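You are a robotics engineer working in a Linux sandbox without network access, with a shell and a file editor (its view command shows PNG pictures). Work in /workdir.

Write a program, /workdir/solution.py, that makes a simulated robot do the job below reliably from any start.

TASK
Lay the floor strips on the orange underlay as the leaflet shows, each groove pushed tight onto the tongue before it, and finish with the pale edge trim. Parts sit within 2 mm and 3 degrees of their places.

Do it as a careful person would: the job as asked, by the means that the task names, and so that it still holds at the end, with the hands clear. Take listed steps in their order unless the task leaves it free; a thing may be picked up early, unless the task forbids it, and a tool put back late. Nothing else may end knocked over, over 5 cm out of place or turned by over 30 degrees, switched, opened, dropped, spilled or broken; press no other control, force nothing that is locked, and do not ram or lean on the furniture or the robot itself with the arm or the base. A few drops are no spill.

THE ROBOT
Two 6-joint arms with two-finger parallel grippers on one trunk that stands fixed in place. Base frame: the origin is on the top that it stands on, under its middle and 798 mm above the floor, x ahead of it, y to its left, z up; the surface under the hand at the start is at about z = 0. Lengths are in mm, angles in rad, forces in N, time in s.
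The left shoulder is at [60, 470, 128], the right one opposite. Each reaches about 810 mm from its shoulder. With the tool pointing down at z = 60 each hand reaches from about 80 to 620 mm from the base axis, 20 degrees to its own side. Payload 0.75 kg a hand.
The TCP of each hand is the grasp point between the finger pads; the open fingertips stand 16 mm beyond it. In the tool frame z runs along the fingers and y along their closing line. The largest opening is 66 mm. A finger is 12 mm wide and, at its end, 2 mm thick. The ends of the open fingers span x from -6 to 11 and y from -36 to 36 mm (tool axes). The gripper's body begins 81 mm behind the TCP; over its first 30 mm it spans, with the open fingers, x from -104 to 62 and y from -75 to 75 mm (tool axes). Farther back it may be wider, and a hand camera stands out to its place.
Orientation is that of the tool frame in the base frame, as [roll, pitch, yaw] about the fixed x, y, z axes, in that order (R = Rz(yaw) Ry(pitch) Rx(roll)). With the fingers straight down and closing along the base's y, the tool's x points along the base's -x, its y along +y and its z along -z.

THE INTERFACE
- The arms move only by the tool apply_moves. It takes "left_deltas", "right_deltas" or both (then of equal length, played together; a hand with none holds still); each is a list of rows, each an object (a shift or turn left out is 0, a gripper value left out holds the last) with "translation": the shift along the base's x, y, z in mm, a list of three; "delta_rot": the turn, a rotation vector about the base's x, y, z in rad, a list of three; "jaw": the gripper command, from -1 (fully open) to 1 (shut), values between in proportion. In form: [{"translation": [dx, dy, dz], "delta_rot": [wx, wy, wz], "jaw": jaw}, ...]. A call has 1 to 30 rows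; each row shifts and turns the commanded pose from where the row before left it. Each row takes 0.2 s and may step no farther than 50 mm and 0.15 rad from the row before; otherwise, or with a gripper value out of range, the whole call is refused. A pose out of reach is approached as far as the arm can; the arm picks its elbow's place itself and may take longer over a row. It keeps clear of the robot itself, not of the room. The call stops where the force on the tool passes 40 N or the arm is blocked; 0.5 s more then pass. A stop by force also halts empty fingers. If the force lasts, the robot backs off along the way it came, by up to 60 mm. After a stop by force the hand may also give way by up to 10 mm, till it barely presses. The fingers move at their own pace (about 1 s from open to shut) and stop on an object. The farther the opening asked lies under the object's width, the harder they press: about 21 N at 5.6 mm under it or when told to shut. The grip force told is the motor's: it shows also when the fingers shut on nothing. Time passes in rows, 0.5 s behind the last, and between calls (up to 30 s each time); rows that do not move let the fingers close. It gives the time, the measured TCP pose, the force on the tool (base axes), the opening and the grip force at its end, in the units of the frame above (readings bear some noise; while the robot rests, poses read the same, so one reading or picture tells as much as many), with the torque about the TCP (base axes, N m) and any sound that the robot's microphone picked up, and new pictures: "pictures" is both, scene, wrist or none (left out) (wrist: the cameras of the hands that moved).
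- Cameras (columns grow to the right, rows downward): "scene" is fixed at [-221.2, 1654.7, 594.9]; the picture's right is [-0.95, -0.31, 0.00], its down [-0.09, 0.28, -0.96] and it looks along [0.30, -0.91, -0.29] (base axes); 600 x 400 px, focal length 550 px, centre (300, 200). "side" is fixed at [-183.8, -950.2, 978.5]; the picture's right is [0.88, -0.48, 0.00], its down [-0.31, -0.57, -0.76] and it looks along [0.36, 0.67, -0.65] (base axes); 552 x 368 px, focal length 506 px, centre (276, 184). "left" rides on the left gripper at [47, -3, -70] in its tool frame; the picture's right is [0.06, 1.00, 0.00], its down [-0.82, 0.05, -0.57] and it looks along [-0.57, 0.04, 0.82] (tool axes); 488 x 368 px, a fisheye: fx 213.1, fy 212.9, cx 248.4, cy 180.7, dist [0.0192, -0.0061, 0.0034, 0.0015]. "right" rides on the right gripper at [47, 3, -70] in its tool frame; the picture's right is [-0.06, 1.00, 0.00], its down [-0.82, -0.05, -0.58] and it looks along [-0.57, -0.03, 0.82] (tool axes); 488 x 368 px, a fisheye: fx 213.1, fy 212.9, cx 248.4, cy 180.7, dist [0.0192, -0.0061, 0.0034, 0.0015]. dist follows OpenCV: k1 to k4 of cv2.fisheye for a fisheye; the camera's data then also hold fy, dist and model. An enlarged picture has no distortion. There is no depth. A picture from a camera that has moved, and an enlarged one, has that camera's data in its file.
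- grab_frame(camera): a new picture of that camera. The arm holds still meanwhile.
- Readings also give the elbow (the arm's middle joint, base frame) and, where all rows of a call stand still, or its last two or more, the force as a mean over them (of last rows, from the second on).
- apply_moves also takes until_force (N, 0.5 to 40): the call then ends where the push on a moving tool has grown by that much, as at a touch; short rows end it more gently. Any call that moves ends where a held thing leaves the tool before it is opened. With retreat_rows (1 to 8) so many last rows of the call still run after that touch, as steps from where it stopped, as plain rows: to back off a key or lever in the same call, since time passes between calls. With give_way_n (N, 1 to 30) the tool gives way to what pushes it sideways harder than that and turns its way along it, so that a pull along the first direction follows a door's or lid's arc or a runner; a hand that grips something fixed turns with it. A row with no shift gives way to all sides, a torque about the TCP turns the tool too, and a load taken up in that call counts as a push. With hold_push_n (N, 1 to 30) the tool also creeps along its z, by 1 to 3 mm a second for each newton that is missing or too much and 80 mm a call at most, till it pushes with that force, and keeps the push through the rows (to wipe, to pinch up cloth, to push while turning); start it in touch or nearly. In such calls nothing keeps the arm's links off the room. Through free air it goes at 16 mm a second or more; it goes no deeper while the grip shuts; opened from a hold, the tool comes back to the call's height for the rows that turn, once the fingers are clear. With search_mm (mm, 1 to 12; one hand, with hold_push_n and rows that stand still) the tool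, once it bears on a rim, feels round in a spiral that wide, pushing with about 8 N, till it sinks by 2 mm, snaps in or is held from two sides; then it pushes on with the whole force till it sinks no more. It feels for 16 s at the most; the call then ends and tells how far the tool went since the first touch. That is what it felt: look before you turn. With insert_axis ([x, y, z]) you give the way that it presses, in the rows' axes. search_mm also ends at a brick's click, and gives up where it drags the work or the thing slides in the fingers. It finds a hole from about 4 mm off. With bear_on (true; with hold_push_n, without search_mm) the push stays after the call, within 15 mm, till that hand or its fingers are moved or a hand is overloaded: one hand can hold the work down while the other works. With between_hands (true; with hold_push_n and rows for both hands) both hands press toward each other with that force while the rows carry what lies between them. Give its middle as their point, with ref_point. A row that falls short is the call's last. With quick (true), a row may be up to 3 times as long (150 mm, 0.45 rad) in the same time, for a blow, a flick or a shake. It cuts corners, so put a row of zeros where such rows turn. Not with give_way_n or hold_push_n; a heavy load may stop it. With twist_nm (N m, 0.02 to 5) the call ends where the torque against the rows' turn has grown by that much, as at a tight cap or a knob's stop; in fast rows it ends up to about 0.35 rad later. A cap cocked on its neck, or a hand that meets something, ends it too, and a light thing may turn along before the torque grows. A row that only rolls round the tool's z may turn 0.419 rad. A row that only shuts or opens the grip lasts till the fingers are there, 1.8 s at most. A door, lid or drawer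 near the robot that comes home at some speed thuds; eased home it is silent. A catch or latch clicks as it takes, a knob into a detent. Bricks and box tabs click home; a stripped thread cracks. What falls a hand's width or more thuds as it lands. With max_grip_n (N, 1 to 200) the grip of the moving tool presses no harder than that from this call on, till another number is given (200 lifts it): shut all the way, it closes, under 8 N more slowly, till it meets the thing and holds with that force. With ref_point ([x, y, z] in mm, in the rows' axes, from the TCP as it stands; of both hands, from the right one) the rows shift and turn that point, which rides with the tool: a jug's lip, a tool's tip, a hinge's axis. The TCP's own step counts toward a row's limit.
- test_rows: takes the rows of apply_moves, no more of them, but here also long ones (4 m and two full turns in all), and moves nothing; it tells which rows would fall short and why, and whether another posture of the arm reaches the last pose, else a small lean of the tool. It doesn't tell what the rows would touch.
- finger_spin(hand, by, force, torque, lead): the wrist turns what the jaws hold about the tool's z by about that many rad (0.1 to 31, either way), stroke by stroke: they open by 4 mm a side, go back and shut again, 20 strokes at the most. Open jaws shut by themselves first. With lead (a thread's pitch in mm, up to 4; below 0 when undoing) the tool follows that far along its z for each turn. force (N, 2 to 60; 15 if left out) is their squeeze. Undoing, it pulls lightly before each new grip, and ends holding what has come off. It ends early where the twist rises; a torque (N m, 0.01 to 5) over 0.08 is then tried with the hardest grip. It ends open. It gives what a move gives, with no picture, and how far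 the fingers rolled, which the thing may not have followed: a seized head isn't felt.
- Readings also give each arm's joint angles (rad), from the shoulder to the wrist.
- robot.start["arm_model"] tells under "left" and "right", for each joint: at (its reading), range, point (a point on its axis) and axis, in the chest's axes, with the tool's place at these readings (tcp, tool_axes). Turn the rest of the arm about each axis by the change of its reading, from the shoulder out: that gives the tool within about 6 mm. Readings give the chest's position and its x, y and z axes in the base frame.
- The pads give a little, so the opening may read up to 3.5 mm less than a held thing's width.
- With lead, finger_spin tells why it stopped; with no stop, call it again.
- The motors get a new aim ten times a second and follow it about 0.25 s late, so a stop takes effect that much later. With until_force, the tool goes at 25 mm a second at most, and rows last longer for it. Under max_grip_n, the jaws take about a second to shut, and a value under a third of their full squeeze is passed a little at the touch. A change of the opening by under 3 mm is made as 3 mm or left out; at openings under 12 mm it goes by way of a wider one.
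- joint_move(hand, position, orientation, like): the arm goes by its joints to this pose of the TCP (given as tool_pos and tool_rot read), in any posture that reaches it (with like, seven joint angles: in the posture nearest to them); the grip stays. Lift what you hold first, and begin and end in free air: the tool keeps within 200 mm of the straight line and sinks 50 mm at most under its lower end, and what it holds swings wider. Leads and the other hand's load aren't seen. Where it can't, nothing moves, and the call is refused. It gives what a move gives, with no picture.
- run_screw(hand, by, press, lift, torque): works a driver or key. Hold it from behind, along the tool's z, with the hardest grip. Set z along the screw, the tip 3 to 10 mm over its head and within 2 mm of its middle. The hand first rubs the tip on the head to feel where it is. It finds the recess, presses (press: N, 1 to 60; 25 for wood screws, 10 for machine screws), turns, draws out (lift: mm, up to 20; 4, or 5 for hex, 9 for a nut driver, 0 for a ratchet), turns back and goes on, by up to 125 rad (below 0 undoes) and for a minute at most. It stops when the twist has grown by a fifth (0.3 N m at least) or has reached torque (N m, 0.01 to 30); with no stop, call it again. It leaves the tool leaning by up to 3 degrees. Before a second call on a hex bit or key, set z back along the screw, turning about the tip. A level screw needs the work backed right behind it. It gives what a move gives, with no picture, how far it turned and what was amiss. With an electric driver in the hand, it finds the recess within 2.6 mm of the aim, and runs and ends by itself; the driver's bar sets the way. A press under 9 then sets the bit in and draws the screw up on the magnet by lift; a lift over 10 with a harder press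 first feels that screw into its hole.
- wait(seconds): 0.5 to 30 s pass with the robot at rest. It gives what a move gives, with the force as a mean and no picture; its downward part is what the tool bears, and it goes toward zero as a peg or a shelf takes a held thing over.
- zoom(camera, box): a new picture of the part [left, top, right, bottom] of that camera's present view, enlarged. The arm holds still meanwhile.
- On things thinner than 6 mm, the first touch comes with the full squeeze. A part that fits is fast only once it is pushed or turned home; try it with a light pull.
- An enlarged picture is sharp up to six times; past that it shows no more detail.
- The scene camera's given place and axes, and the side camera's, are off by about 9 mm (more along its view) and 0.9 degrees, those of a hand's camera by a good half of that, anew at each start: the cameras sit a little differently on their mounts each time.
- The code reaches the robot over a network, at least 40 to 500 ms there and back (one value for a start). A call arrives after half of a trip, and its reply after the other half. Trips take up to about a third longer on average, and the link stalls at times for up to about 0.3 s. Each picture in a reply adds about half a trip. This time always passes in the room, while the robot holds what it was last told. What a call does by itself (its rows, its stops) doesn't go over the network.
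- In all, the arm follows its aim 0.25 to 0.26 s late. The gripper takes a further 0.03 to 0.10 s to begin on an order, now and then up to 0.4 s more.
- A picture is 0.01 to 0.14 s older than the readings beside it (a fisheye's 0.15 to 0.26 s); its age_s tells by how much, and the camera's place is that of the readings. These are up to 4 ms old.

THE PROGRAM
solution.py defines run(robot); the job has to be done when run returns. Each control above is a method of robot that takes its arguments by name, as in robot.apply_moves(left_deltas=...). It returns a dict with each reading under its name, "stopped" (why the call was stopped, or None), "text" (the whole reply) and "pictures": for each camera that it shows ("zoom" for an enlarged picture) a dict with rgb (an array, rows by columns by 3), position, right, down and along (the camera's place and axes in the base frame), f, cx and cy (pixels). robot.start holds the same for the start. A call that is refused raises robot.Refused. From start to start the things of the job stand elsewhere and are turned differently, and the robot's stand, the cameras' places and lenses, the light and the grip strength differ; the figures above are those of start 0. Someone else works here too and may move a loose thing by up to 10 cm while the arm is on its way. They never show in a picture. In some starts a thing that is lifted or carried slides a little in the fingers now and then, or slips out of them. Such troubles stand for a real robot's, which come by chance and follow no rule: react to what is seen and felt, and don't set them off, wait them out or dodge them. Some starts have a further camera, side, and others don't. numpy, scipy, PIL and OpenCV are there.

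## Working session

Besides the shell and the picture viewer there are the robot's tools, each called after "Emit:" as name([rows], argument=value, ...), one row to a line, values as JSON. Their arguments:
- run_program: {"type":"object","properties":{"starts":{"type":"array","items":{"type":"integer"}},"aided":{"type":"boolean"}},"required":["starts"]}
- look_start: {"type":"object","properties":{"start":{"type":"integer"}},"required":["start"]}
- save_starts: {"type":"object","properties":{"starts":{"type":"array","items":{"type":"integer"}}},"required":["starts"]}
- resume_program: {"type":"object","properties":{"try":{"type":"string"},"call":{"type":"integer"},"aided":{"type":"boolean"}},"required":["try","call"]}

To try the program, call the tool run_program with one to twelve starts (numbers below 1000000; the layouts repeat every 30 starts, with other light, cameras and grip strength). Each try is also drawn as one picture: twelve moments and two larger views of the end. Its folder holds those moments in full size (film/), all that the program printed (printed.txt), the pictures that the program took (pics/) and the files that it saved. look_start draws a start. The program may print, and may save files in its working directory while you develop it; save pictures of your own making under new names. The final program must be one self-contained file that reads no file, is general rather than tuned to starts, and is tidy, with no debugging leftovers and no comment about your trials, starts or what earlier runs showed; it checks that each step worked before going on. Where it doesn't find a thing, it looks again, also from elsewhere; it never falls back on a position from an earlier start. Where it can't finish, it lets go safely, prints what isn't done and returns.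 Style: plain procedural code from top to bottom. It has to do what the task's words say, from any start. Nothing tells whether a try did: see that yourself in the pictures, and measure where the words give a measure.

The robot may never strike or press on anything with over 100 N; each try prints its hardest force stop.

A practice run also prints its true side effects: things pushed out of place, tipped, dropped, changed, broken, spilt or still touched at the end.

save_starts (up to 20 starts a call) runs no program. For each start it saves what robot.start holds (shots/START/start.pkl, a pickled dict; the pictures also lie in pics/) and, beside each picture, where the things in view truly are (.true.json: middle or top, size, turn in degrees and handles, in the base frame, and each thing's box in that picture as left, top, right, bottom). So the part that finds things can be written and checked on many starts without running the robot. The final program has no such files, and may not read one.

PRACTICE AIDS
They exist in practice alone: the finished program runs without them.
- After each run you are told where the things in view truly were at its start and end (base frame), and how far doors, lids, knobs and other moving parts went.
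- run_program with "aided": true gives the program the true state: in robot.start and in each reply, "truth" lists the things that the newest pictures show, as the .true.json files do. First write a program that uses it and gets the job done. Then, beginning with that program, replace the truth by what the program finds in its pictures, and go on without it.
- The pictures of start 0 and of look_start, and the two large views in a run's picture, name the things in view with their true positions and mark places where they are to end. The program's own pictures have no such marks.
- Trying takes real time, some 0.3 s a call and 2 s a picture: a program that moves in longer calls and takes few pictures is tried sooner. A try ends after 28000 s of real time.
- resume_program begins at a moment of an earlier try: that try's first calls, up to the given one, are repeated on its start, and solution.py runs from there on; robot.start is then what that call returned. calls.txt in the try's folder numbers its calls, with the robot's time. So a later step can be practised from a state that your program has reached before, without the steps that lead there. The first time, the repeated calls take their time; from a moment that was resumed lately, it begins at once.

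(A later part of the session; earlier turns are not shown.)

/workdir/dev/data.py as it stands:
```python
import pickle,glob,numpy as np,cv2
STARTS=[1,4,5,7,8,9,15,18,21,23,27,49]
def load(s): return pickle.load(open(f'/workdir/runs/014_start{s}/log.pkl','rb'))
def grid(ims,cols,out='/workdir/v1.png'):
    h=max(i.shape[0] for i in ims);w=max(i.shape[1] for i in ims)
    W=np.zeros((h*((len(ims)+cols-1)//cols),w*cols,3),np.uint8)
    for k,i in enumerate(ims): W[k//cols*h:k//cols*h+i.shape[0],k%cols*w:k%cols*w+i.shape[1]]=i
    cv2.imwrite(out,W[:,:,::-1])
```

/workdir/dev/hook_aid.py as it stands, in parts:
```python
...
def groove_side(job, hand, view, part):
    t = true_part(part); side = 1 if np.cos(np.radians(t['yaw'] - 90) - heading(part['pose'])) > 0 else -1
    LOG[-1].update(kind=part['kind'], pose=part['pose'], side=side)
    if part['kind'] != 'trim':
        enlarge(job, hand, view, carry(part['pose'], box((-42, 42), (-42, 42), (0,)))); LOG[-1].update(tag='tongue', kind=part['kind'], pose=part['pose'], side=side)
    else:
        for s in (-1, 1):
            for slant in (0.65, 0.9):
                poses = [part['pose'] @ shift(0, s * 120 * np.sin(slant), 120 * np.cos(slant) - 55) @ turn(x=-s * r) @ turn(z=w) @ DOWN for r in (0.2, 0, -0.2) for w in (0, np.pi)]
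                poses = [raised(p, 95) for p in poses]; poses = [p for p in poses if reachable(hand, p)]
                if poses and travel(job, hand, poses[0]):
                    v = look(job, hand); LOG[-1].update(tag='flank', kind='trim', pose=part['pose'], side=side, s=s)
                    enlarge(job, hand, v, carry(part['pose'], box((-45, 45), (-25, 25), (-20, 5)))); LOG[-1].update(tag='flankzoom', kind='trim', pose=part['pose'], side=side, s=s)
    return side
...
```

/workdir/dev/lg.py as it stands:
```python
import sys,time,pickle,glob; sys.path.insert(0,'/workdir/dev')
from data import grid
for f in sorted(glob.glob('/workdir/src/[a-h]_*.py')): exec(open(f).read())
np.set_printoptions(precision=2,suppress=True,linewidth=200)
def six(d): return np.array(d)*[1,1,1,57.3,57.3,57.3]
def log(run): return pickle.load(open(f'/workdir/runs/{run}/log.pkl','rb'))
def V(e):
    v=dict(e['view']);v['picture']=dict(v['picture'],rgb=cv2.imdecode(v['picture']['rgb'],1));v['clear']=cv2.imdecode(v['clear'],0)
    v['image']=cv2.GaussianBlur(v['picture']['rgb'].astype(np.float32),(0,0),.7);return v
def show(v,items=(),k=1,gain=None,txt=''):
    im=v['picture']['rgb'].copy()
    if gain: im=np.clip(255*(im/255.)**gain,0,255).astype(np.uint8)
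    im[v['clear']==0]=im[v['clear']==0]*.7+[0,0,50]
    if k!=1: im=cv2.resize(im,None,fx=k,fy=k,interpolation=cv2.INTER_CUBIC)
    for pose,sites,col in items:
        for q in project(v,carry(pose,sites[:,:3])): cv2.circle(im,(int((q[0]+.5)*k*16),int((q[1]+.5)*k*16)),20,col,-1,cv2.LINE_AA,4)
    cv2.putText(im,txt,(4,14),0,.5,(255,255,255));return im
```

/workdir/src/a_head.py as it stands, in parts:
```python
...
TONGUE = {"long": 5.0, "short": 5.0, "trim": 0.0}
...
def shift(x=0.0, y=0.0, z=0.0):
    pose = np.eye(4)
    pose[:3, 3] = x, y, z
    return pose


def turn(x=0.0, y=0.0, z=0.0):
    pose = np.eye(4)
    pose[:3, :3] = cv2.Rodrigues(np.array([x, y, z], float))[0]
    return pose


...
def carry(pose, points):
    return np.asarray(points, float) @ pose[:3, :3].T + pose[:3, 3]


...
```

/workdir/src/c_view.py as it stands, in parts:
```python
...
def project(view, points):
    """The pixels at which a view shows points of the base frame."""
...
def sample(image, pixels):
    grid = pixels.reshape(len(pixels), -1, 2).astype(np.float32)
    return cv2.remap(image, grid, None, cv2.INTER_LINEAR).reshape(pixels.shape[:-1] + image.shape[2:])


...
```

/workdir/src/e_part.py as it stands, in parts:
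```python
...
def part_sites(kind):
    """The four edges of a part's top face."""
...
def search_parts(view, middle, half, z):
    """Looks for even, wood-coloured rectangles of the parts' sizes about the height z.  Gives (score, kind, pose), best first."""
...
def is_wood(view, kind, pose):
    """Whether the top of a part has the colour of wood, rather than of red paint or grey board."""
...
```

Emit:
run_program(starts=[31,35,37,38,39,40,42,45,48,53], aided=true)

```text
start 31: the program ran to its end; ended at 122 s after 84 calls; force stops 0; side effects: none; picture: runs/016_start31/film.png
truly, at the start (base frame, mm): sample bay middle [396.0, -2.0, 36.0], turned 179.0 degrees; long floor strip middle [290.0, -193.0, 17.0], turned -92.0 degrees; long floor strip middle [290.0, -273.0, 17.0], turned -89.0 degrees; short floor strip middle [389.0, 369.0, 17.0], turned -34.0 degrees; long floor strip middle [294.0, -406.0, 17.0], turned -157.0 degrees; short floor strip middle [284.0, 295.0, 17.0], turned 96.0 degrees; long floor strip middle [460.0, -193.0, 17.0], turned -89.0 degrees; long floor strip middle [478.0, -284.0, 17.0], turned -92.0 degrees; short floor strip middle [362.0, 476.0, 13.0], turned -8.0 degrees; long floor strip middle [465.0, -396.0, 17.0], turned 69.0 degrees; short floor strip middle [515.0, 324.0, 17.0], turned -173.0 degrees; pale edge trim middle [428.0, 188.0, 17.0], turned -90.0 degrees; grey work board middle [495.0, 20.0, 5.0], turned -90.0 degrees; leaflet middle [684.0, 20.0, 142.0], turned -90.0 degrees
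truly, at the end (base frame, mm): sample bay middle [396.0, -2.0, 36.0], turned 179.0 degrees; long floor strip middle [290.0, -193.0, 17.0], turned -92.0 degrees; long floor strip middle [290.0, -273.0, 17.0], turned -89.0 degrees; short floor strip middle [389.0, 369.0, 17.0], turned -34.0 degrees; long floor strip middle [294.0, -406.0, 17.0], turned -157.0 degrees; short floor strip middle [284.0, 295.0, 17.0], turned 96.0 degrees; long floor strip middle [460.0, -193.0, 17.0], turned -89.0 degrees; long floor strip middle [478.0, -284.0, 17.0], turned -92.0 degrees; short floor strip middle [362.0, 476.0, 13.0], turned -8.0 degrees; long floor strip middle [465.0, -396.0, 17.0], turned 69.0 degrees; short floor strip middle [515.0, 324.0, 17.0], turned -173.0 degrees; pale edge trim middle [428.0, 188.0, 17.0], turned -90.0 degrees; spirit level middle [680.0, -515.0, 26.0], turned 0.0 degrees; grey work board middle [495.0, 20.0, 5.0], turned -90.0 degrees; paint brush middle [890.0, -340.0, 8.0], turned -115.0 degrees

start 35: the program ran to its end; ended at 114 s after 84 calls; force stops 0; side effects: none; picture: runs/016_start35/film.png
truly, at the start (base frame, mm): sample bay middle [312.0, 46.0, 36.0], turned -83.0 degrees; long floor strip middle [290.0, -243.0, 17.0], turned -92.0 degrees; long floor strip middle [290.0, -323.0, 17.0], turned -89.0 degrees; short floor strip middle [319.0, 287.0, 17.0], turned -88.0 degrees; long floor strip middle [285.0, -462.0, 16.0], turned 147.0 degrees; short floor strip middle [335.0, 414.0, 14.0], turned 106.0 degrees; long floor strip middle [511.0, -203.0, 17.0], turned -9.0 degrees; long floor strip middle [460.0, -323.0, 17.0], turned -92.0 degrees; short floor strip middle [405.0, 257.0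, 17.0], turned -89.0 degrees; long floor strip middle [486.0, -425.0, 17.0], turned 100.0 degrees; short floor strip middle [405.0, 337.0, 17.0], turned -89.0 degrees; pale edge trim middle [503.0, 280.0, 17.0], turned 5.0 degrees; grey work board middle [495.0, -30.0, 5.0], turned -90.0 degrees; leaflet middle [684.0, -30.0, 142.0], turned -90.0 degrees
truly, at the end (base frame, mm): sample bay middle [312.0, 46.0, 36.0], turned -83.0 degrees; long floor strip middle [290.0, -243.0, 17.0], turned -92.0 degrees; long floor strip middle [290.0, -323.0, 17.0], turned -89.0 degrees; short floor strip middle [319.0, 287.0, 17.0], turned -88.0 degrees; long floor strip middle [285.0, -462.0, 16.0], turned 147.0 degrees; short floor strip middle [335.0, 414.0, 14.0], turned 106.0 degrees; long floor strip middle [511.0, -203.0, 17.0], turned -9.0 degrees; long floor strip middle [460.0, -323.0, 17.0], turned -92.0 degrees; short floor strip middle [405.0, 257.0, 17.0], turned -89.0 degrees; long floor strip middle [486.0, -425.0, 17.0], turned 100.0 degrees; short floor strip middle [405.0, 337.0, 17.0], turned -89.0 degrees; pale edge trim middle [503.0, 280.0, 17.0], turned 5.0 degrees; spirit level middle [680.0, -565.0, 26.0], turned 0.0 degrees; grey work board middle [495.0, -30.0, 5.0], turned -90.0 degrees; paint brush middle [890.0, -390.0, 8.0], turned -115.0 degrees; leaflet middle [684.0, -30.0, 142.0], turned -90.0 degrees

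start 37: the program ran to its end; ended at 136 s after 85 calls; force stops 0; side effects: none; picture: runs/016_start37/film.png
truly, at the start (base frame, mm): sample bay middle [350.0, -30.0, 36.0], turned -90.0 degrees; long floor strip middle [290.0, -243.0, 17.0], turned -92.0 degrees; long floor strip middle [290.0, -323.0, 17.0], turned -89.0 degrees; short floor strip middle [284.0, 429.0, 13.0], turned -142.0 degrees; long floor strip middle [330.0, -454.0, 17.0], turned 1.0 degrees; short floor strip middle [293.0, 312.0, 17.0], turned -95.0 degrees; long floor strip middle [460.0, -243.0, 17.0], turned -89.0 degrees; long floor strip middle [460.0, -323.0, 17.0], turned -92.0 degrees; short floor strip middle [431.0, 469.0, 8.0], turned -48.0 degrees; long floor strip middle [455.0, -447.0, 17.0], turned -155.0 degrees; short floor strip middle [470.0, 263.0, 17.0], turned 167.0 degrees; pale edge trim middle [281.0, 226.0, 17.0], turned 83.0 degrees; grey work board middle [495.0, -30.0, 5.0], turned -90.0 degrees; leaflet middle [684.0, -30.0, 142.0], turned -90.0 degrees
truly, at the end (base frame, mm): sample bay middle [350.0, -30.0, 36.0], turned -90.0 degrees; long floor strip middle [290.0, -243.0, 17.0], turned -92.0 degrees; long floor strip middle [290.0, -323.0, 17.0], turned -89.0 degrees; short floor strip middle [284.0, 429.0, 13.0], turned -142.0 degrees; long floor strip middle [330.0, -454.0, 17.0], turned 1.0 degrees; short floor strip middle [293.0, 312.0, 17.0], turned -95.0 degrees; long floor strip middle [460.0, -243.0, 17.0], turned -89.0 degrees; long floor strip middle [460.0, -323.0, 17.0], turned -92.0 degrees; short floor strip middle [431.0, 469.0, 8.0], turned -48.0 degrees; long floor strip middle [455.0, -447.0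, 17.0], turned -155.0 degrees; short floor strip middle [470.0, 263.0, 17.0], turned 167.0 degrees; pale edge trim middle [281.0, 226.0, 17.0], turned 83.0 degrees; spirit level middle [680.0, -565.0, 26.0], turned 0.0 degrees; grey work board middle [495.0, -30.0, 5.0], turned -90.0 degrees

start 38: the program ran to its end; ended at 137 s after 85 calls; force stops 0; side effects: none; picture: runs/016_start38/film.png
truly, at the start (base frame, mm): sample bay middle [285.0, -24.0, 36.0], turned -5.0 degrees; long floor strip middle [290.0, -243.0, 17.0], turned -92.0 degrees; long floor strip middle [290.0, -323.0, 17.0], turned -89.0 degrees; short floor strip middle [295.0, 257.0, 17.0], turned -92.0 degrees; long floor strip middle [286.0, -454.0, 17.0], turned 152.0 degrees; short floor strip middle [337.0, 416.0, 13.0], turned -100.0 degrees; long floor strip middle [460.0, -243.0, 17.0], turned -89.0 degrees; long floor strip middle [460.0, -323.0, 17.0], turned -92.0 degrees; short floor strip middle [436.0, 252.0, 17.0], turned 176.0 degrees; long floor strip middle [516.0, -456.0, 17.0], turned -138.0 degrees; short floor strip middle [519.0, 245.0, 17.0], turned -136.0 degrees; pale edge trim middle [365.0, 175.0, 17.0], turned -90.0 degrees; grey work board middle [495.0, -30.0, 5.0], turned -90.0 degrees; leaflet middle [684.0, -30.0, 142.0], turned -90.0 degrees
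truly, at the end (base frame, mm): sample bay middle [285.0, -24.0, 36.0], turned -5.0 degrees; long floor strip middle [290.0, -243.0, 17.0], turned -92.0 degrees; long floor strip middle [290.0, -323.0, 17.0], turned -89.0 degrees; short floor strip middle [295.0, 257.0, 17.0], turned -92.0 degrees; long floor strip middle [286.0, -454.0, 17.0], turned 152.0 degrees; short floor strip middle [337.0, 416.0, 13.0], turned -100.0 degrees; long floor strip middle [460.0, -243.0, 17.0], turned -89.0 degrees; long floor strip middle [460.0, -323.0, 17.0], turned -92.0 degrees; short floor strip middle [436.0, 252.0, 17.0], turned 176.0 degrees; long floor strip middle [516.0, -456.0, 17.0], turned -138.0 degrees; short floor strip middle [519.0, 245.0, 17.0], turned -136.0 degrees; pale edge trim middle [365.0, 175.0, 17.0], turned -90.0 degrees; spirit level middle [680.0, -565.0, 26.0], turned 0.0 degrees; paint brush middle [890.0, -390.0, 8.0], turned -115.0 degrees; grey work board middle [495.0, -30.0, 5.0], turned -90.0 degrees

start 39: the program ran to its end; ended at 118 s after 84 calls; force stops 0; side effects: none; picture: runs/016_start39/film.png
truly, at the start (base frame, mm): sample bay middle [293.0, -58.0, 36.0], turned -179.0 degrees; long floor strip middle [290.0, -243.0, 17.0], turned -92.0 degrees; long floor strip middle [290.0, -323.0, 17.0], turned -89.0 degrees; short floor strip middle [496.0, 256.0, 17.0], turned 41.0 degrees; long floor strip middle [290.0, -403.0, 17.0], turned -89.0 degrees; short floor strip middle [424.0, 397.0, 17.0], turned 24.0 degrees; long floor strip middle [460.0, -243.0, 17.0], turned -89.0 degrees; long floor strip middle [558.0, -354.0, 17.0], turned 99.0 degrees; short floor strip middle [325.0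, 421.0, 13.0], turned 79.0 degrees; long floor strip middle [453.0, -462.0, 16.0], turned -113.0 degrees; short floor strip middle [395.0, 264.0, 17.0], turned -137.0 degrees; pale edge trim middle [365.0, 175.0, 17.0], turned -90.0 degrees; grey work board middle [495.0, -30.0, 5.0], turned -90.0 degrees; leaflet middle [684.0, -30.0, 142.0], turned -90.0 degrees
truly, at the end (base frame, mm): sample bay middle [293.0, -58.0, 36.0], turned -179.0 degrees; long floor strip middle [290.0, -243.0, 17.0], turned -92.0 degrees; long floor strip middle [290.0, -323.0, 17.0], turned -89.0 degrees; short floor strip middle [496.0, 256.0, 17.0], turned 41.0 degrees; long floor strip middle [290.0, -403.0, 17.0], turned -89.0 degrees; short floor strip middle [424.0, 397.0, 17.0], turned 24.0 degrees; long floor strip middle [460.0, -243.0, 17.0], turned -89.0 degrees; long floor strip middle [558.0, -354.0, 17.0], turned 99.0 degrees; short floor strip middle [325.0, 421.0, 13.0], turned 79.0 degrees; long floor strip middle [453.0, -462.0, 16.0], turned -113.0 degrees; short floor strip middle [395.0, 264.0, 17.0], turned -137.0 degrees; pale edge trim middle [365.0, 175.0, 17.0], turned -90.0 degrees; spirit level middle [680.0, -565.0, 26.0], turned 0.0 degrees; grey work board middle [495.0, -30.0, 5.0], turned -90.0 degrees

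start 40: the program ran to its end; ended at 146 s after 85 calls; force stops 0; side effects: none; picture: runs/016_start40/film.png
truly, at the start (base frame, mm): sample bay middle [307.0, -58.0, 36.0], turned -6.0 degrees; long floor strip middle [288.0, -257.0, 17.0], turned 81.0 degrees; long floor strip middle [290.0, -373.0, 17.0], turned -89.0 degrees; short floor strip middle [295.0, 231.0, 17.0], turned -54.0 degrees; long floor strip middle [306.0, -502.0, 17.0], turned -45.0 degrees; short floor strip middle [316.0, 360.0, 15.0], turned 36.0 degrees; long floor strip middle [460.0, -293.0, 17.0], turned -89.0 degrees; long floor strip middle [460.0, -373.0, 17.0], turned -92.0 degrees; short floor strip middle [497.0, 259.0, 17.0], turned 22.0 degrees; long floor strip middle [460.0, -453.0, 17.0], turned -92.0 degrees; short floor strip middle [415.0, 383.0, 12.0], turned -146.0 degrees; pale edge trim middle [365.0, 125.0, 17.0], turned -90.0 degrees; grey work board middle [495.0, -80.0, 5.0], turned -90.0 degrees; leaflet middle [684.0, -80.0, 142.0], turned -90.0 degrees
truly, at the end (base frame, mm): sample bay middle [307.0, -58.0, 36.0], turned -6.0 degrees; long floor strip middle [288.0, -257.0, 17.0], turned 81.0 degrees; long floor strip middle [290.0, -373.0, 17.0], turned -89.0 degrees; short floor strip middle [295.0, 231.0, 17.0], turned -54.0 degrees; long floor strip middle [306.0, -502.0, 17.0], turned -45.0 degrees; short floor strip middle [316.0, 360.0, 15.0], turned 36.0 degrees; long floor strip middle [460.0, -293.0, 17.0], turned -89.0 degrees; long floor strip middle [460.0, -373.0, 17.0], turned -92.0 degrees; short floor strip middle [497.0, 259.0, 17.0], turned 22.0 degrees; long floor strip middle [460.0, -453.0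, 17.0], turned -92.0 degrees; short floor strip middle [415.0, 383.0, 12.0], turned -146.0 degrees; pale edge trim middle [365.0, 125.0, 17.0], turned -90.0 degrees; spirit level middle [680.0, -615.0, 26.0], turned 0.0 degrees; grey work board middle [495.0, -80.0, 5.0], turned -90.0 degrees; leaflet middle [684.0, -80.0, 142.0], turned -90.0 degrees; paint brush middle [890.0, -440.0, 8.0], turned -115.0 degrees

start 42: the program ran to its end; ended at 147 s after 85 calls; force stops 0; side effects: none; picture: runs/016_start42/film.png
truly, at the start (base frame, mm): sample bay middle [351.0, 20.0, 36.0], turned -90.0 degrees; long floor strip middle [290.0, -193.0, 17.0], turned -92.0 degrees; long floor strip middle [290.0, -273.0, 17.0], turned -89.0 degrees; short floor strip middle [295.0, 307.0, 17.0], turned -92.0 degrees; long floor strip middle [272.0, -425.0, 15.0], turned 128.0 degrees; short floor strip middle [306.0, 427.0, 17.0], turned -1.0 degrees; long floor strip middle [460.0, -193.0, 17.0], turned -89.0 degrees; long floor strip middle [460.0, -273.0, 17.0], turned -92.0 degrees; short floor strip middle [507.0, 329.0, 17.0], turned 10.0 degrees; long floor strip middle [483.0, -394.0, 17.0], turned 89.0 degrees; short floor strip middle [444.0, 461.0, 15.0], turned 132.0 degrees; pale edge trim middle [321.0, 217.0, 17.0], turned 88.0 degrees; grey work board middle [495.0, 20.0, 5.0], turned -90.0 degrees; leaflet middle [684.0, 20.0, 142.0], turned -90.0 degrees
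truly, at the end (base frame, mm): sample bay middle [351.0, 20.0, 36.0], turned -90.0 degrees; long floor strip middle [290.0, -193.0, 17.0], turned -92.0 degrees; long floor strip middle [290.0, -273.0, 17.0], turned -89.0 degrees; short floor strip middle [295.0, 307.0, 17.0], turned -92.0 degrees; long floor strip middle [272.0, -425.0, 15.0], turned 128.0 degrees; short floor strip middle [306.0, 427.0, 17.0], turned -1.0 degrees; long floor strip middle [460.0, -193.0, 17.0], turned -89.0 degrees; long floor strip middle [460.0, -273.0, 17.0], turned -92.0 degrees; short floor strip middle [507.0, 329.0, 17.0], turned 10.0 degrees; long floor strip middle [483.0, -394.0, 17.0], turned 89.0 degrees; short floor strip middle [444.0, 461.0, 15.0], turned 132.0 degrees; pale edge trim middle [321.0, 217.0, 17.0], turned 88.0 degrees; spirit level middle [680.0, -515.0, 26.0], turned 0.0 degrees; paint brush middle [890.0, -340.0, 8.0], turned -115.0 degrees; grey work board middle [495.0, 20.0, 5.0], turned -90.0 degrees

start 45: the program ran to its end; ended at 148 s after 85 calls; force stops 0; side effects: none; picture: runs/016_start45/film.png
truly, at the start (base frame, mm): sample bay middle [350.0, -130.0, 36.0], turned -90.0 degrees; long floor strip middle [290.0, -343.0, 17.0], turned -92.0 degrees; long floor strip middle [290.0, -423.0, 17.0], turned -89.0 degrees; short floor strip middle [316.0, 327.0, 13.0], turned 9.0 degrees; long floor strip middle [284.0, -571.0, 15.0], turned 27.0 degrees; short floor strip middle [310.0, 215.0, 17.0], turned -145.0 degrees; long floor strip middle [460.0, -343.0, 17.0], turned -89.0 degrees; long floor strip middle [460.0, -423.0, 17.0], turned -92.0 degrees; short floor strip middle [509.0, 161.0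, 17.0], turned -41.0 degrees; long floor strip middle [491.0, -528.0, 17.0], turned -72.0 degrees; short floor strip middle [490.0, 269.0, 17.0], turned -9.0 degrees; pale edge trim middle [325.0, 86.0, 17.0], turned -92.0 degrees; grey work board middle [495.0, -130.0, 5.0], turned -90.0 degrees; leaflet middle [684.0, -130.0, 142.0], turned -90.0 degrees
truly, at the end (base frame, mm): sample bay middle [350.0, -130.0, 36.0], turned -90.0 degrees; long floor strip middle [290.0, -343.0, 17.0], turned -92.0 degrees; long floor strip middle [290.0, -423.0, 17.0], turned -89.0 degrees; short floor strip middle [316.0, 327.0, 13.0], turned 9.0 degrees; long floor strip middle [284.0, -571.0, 15.0], turned 27.0 degrees; short floor strip middle [310.0, 215.0, 17.0], turned -145.0 degrees; long floor strip middle [460.0, -343.0, 17.0], turned -89.0 degrees; long floor strip middle [460.0, -423.0, 17.0], turned -92.0 degrees; short floor strip middle [509.0, 161.0, 17.0], turned -41.0 degrees; long floor strip middle [491.0, -528.0, 17.0], turned -72.0 degrees; short floor strip middle [490.0, 269.0, 17.0], turned -9.0 degrees; pale edge trim middle [325.0, 86.0, 17.0], turned -92.0 degrees; spirit level middle [680.0, -665.0, 26.0], turned 0.0 degrees; paint brush middle [890.0, -490.0, 8.0], turned -115.0 degrees; grey work board middle [495.0, -130.0, 5.0], turned -90.0 degrees; leaflet middle [684.0, -130.0, 142.0], turned -90.0 degrees

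start 48: the program ran to its end; ended at 128 s after 84 calls; force stops 0; side effects: none; picture: runs/016_start48/film.png
truly, at the start (base frame, mm): sample bay middle [350.0, -80.0, 36.0], turned -90.0 degrees; long floor strip middle [290.0, -293.0, 17.0], turned -92.0 degrees; long floor strip middle [290.0, -373.0, 17.0], turned -89.0 degrees; short floor strip middle [390.0, 131.0, 17.0], turned -116.0 degrees; long floor strip middle [296.0, -522.0, 15.0], turned 53.0 degrees; short floor strip middle [296.0, 257.0, 17.0], turned 38.0 degrees; long floor strip middle [460.0, -293.0, 17.0], turned -89.0 degrees; long floor strip middle [460.0, -373.0, 17.0], turned -92.0 degrees; short floor strip middle [394.0, 245.0, 17.0], turned -140.0 degrees; long floor strip middle [509.0, -457.0, 17.0], turned -104.0 degrees; short floor strip middle [514.0, 131.0, 17.0], turned -42.0 degrees; pale edge trim middle [479.0, 352.0, 16.0], turned -176.0 degrees; grey work board middle [495.0, -80.0, 5.0], turned -90.0 degrees; leaflet middle [684.0, -80.0, 142.0], turned -90.0 degrees
truly, at the end (base frame, mm): sample bay middle [350.0, -80.0, 36.0], turned -90.0 degrees; long floor strip middle [290.0, -293.0, 17.0], turned -92.0 degrees; long floor strip middle [290.0, -373.0, 17.0], turned -89.0 degrees; short floor strip middle [390.0, 131.0, 17.0], turned -116.0 degrees; long floor strip middle [296.0, -522.0, 15.0], turned 53.0 degrees; short floor strip middle [296.0, 257.0, 17.0], turned 38.0 degrees; long floor strip middle [460.0, -293.0, 17.0], turned -89.0 degrees; long floor strip middle [460.0, -373.0, 17.0], turned -92.0 degrees; short floor strip middle [394.0, 245.0, 17.0], turned -140.0 degrees; long floor strip middle [509.0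, -457.0, 17.0], turned -104.0 degrees; short floor strip middle [514.0, 131.0, 17.0], turned -42.0 degrees; pale edge trim middle [479.0, 352.0, 16.0], turned -176.0 degrees; spirit level middle [680.0, -615.0, 26.0], turned 0.0 degrees; paint brush middle [890.0, -440.0, 8.0], turned -115.0 degrees; grey work board middle [495.0, -80.0, 5.0], turned -90.0 degrees; leaflet middle [684.0, -80.0, 142.0], turned -90.0 degrees

start 53: the program ran to its end; ended at 125 s after 85 calls; force stops 0; side effects: none; picture: runs/016_start53/film.png
truly, at the start (base frame, mm): sample bay middle [376.0, -21.0, 36.0], turned -171.0 degrees; long floor strip middle [290.0, -243.0, 17.0], turned -92.0 degrees; long floor strip middle [290.0, -323.0, 17.0], turned -89.0 degrees; short floor strip middle [295.0, 257.0, 17.0], turned -92.0 degrees; long floor strip middle [298.0, -455.0, 17.0], turned 73.0 degrees; short floor strip middle [309.0, 408.0, 15.0], turned -171.0 degrees; long floor strip middle [460.0, -243.0, 17.0], turned -89.0 degrees; long floor strip middle [460.0, -323.0, 17.0], turned -92.0 degrees; short floor strip middle [422.0, 303.0, 17.0], turned -180.0 degrees; long floor strip middle [531.0, -437.0, 17.0], turned 128.0 degrees; short floor strip middle [431.0, 429.0, 13.0], turned -154.0 degrees; pale edge trim middle [365.0, 175.0, 17.0], turned -90.0 degrees; grey work board middle [495.0, -30.0, 5.0], turned -90.0 degrees; leaflet middle [684.0, -30.0, 142.0], turned -90.0 degrees
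truly, at the end (base frame, mm): sample bay middle [376.0, -21.0, 36.0], turned -171.0 degrees; long floor strip middle [290.0, -243.0, 17.0], turned -92.0 degrees; long floor strip middle [290.0, -323.0, 17.0], turned -89.0 degrees; short floor strip middle [295.0, 257.0, 17.0], turned -92.0 degrees; long floor strip middle [298.0, -455.0, 17.0], turned 73.0 degrees; short floor strip middle [309.0, 408.0, 15.0], turned -171.0 degrees; long floor strip middle [460.0, -243.0, 17.0], turned -89.0 degrees; long floor strip middle [460.0, -323.0, 17.0], turned -92.0 degrees; short floor strip middle [422.0, 303.0, 17.0], turned -180.0 degrees; long floor strip middle [531.0, -437.0, 17.0], turned 128.0 degrees; short floor strip middle [431.0, 429.0, 13.0], turned -154.0 degrees; pale edge trim middle [365.0, 175.0, 17.0], turned -90.0 degrees; spirit level middle [680.0, -565.0, 26.0], turned 0.0 degrees; paint brush middle [890.0, -390.0, 8.0], turned -115.0 degrees; grey work board middle [495.0, -30.0, 5.0], turned -90.0 degrees; leaflet middle [684.0, -30.0, 142.0], turned -90.0 degrees
```

```bash
cd /workdir; grep -h 'missed\|no view\|STOP\|Error' runs/016_*/out.txt | cut -c1-140; cat > dev/t10.py <<'EOF'
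from lg import *
ims=[]
for r in sorted(glob.glob('/workdir/runs/016_*')):
    L=log(r.split('/')[-1]);row=[]
    for e in [e for e in L if e['tag']=='flankzoom']:
        v=V(e);s=e['s'];p=e['pose']
        x,z=np.meshgrid(np.arange(-30,30,.3),np.arange(6,-21,-.25))
        im=sample(v['image'],project(v,carry(p,np.stack([x,0*x+14*s,z],-1))))
        im=np.clip(255*(im/255)**.6,0,255).astype(np.uint8)
        eye=carry(np.linalg.inv(p),v['camera'][:3,3])
        cv2.putText(im,'%s %s %d'%(r[-2:],'G' if s==e['side'] else 'plain',np.degrees(np.arctan2(abs(eye[1])-14,eye[2]+7))),(2,12),0,.45,(0,0,255));row.append(im)
    ims+=row+[np.zeros((10,10,3),np.uint8)]*(4-len(row))
grid(ims,8)
EOF
cd dev; python3 t10.py
```

```text
t90 missed {'name': 'short floor strip', 'centre': [415.0, 383.0, 12.0], 'size': [50.0, 70.0, 15.0], 'yaw': -146.0, 'tilt': 7, 'foot_top_z':
t85 missed {'name': 'short floor strip', 'centre': [490.0, 269.0, 17.0], 'size': [50.0, 70.0, 15.0], 'yaw': -9.0, 'tilt': 0, 'foot_top_z': [
t117 missed {'name': 'long floor strip', 'centre': [296.0, -522.0, 15.0], 'size': [50.0, 140.0, 15.0], 'yaw': 53.0, 'tilt': 8, 'foot_top_z':
t105 missed {'name': 'long floor strip', 'centre': [298.0, -455.0, 17.0], 'size': [50.0, 140.0, 15.0], 'yaw': 73.0, 'tilt': 0, 'foot_top_z':
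```

View /workdir/v1.png

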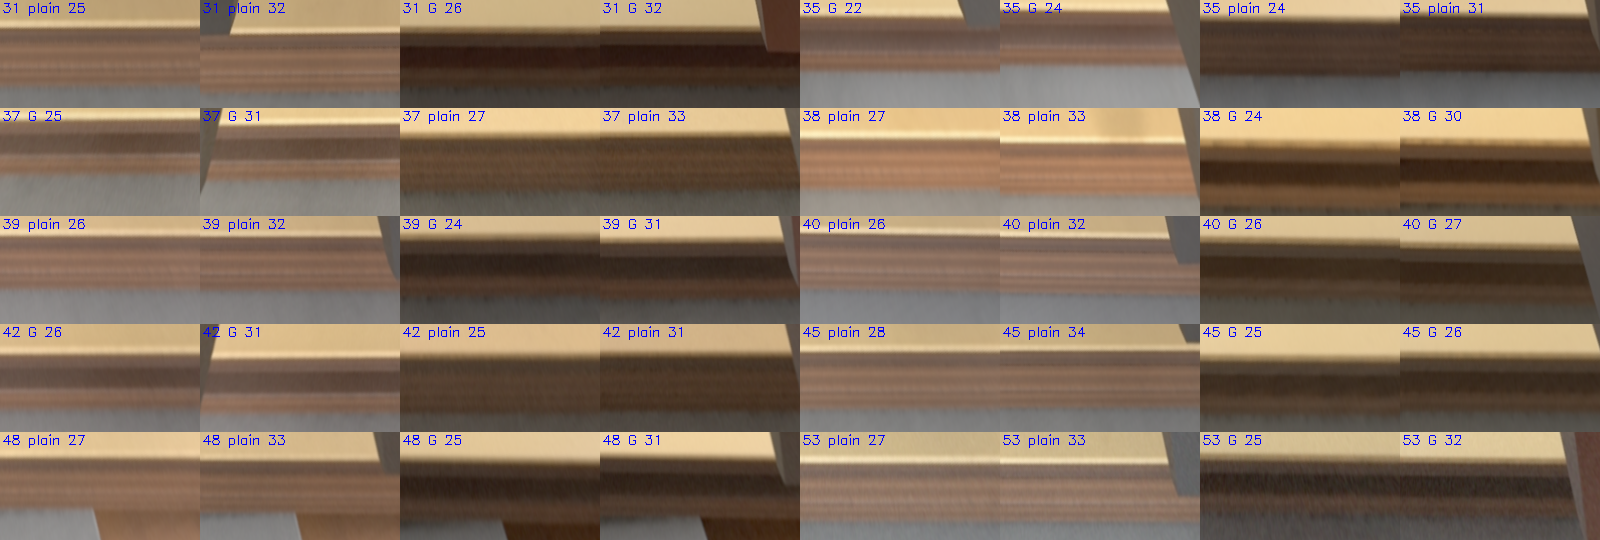

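```bash
cd /workdir && cat > dev/t11.py <<'EOF'
from lg import *
def kind_of(t): return 'trim' if 'trim' in t['name'] else t['name'].split()[0]
def ppose(t):
    k=kind_of(t); return shift(*t['centre'])@turn(z=np.radians(t['yaw']-90))@shift(0,TONGUE[k]/2,7.5)
if __name__=='__main__':
    ims=[]
    for r,t0,z in (('016_start40',90,22),('016_start45',85,22),('016_start48',117,22),('016_start53',105,22),('015_start2',500,52),('015_start2',504,22)):
        e=[e for e in log(r) if e['tag']=='examine' and abs(e['t']-t0)<1][0];v=V(e)
        f=search_parts(v,v['tool'][:2,3],200,z);print(r,[(round(s,2),k,p[:3,3].round(),is_wood(v,k,p)) for s,k,p in f])
        ims.append(show(v,[(p,part_sites(k),(0,255,255)) for s,k,p in f],1.2,.8))
    grid(ims,3)
EOF
cd dev; python3 t11.py
```

```text
016_start40 [(np.float64(1.0), 'short', array([501., 257.,  22.]), np.True_), (np.float64(0.84), 'short', array([319., 361.,  21.]), np.True_), (np.float64(0.59), 'long', array([393., 416.,  26.]), np.True_)]
016_start45 [(np.float64(0.83), 'short', array([320., 328.,  24.]), np.True_)]
016_start48 [(np.float64(0.8), 'long', array([ 466., -370.,   22.]), np.True_)]
016_start53 [(np.float64(0.84), 'long', array([ 295., -330.,   23.]), np.True_), (np.float64(0.61), 'long', array([ 235., -637.,   23.]), np.True_)]
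015_start2 [(np.float64(0.95), 'short', array([379.,  75.,  48.]), np.True_), (np.float64(0.62), 'trim', array([490., -60.,  51.]), np.True_)]
015_start2 [(np.float64(0.58), 'short', array([ 491., -565.,   20.]), np.False_)]
```

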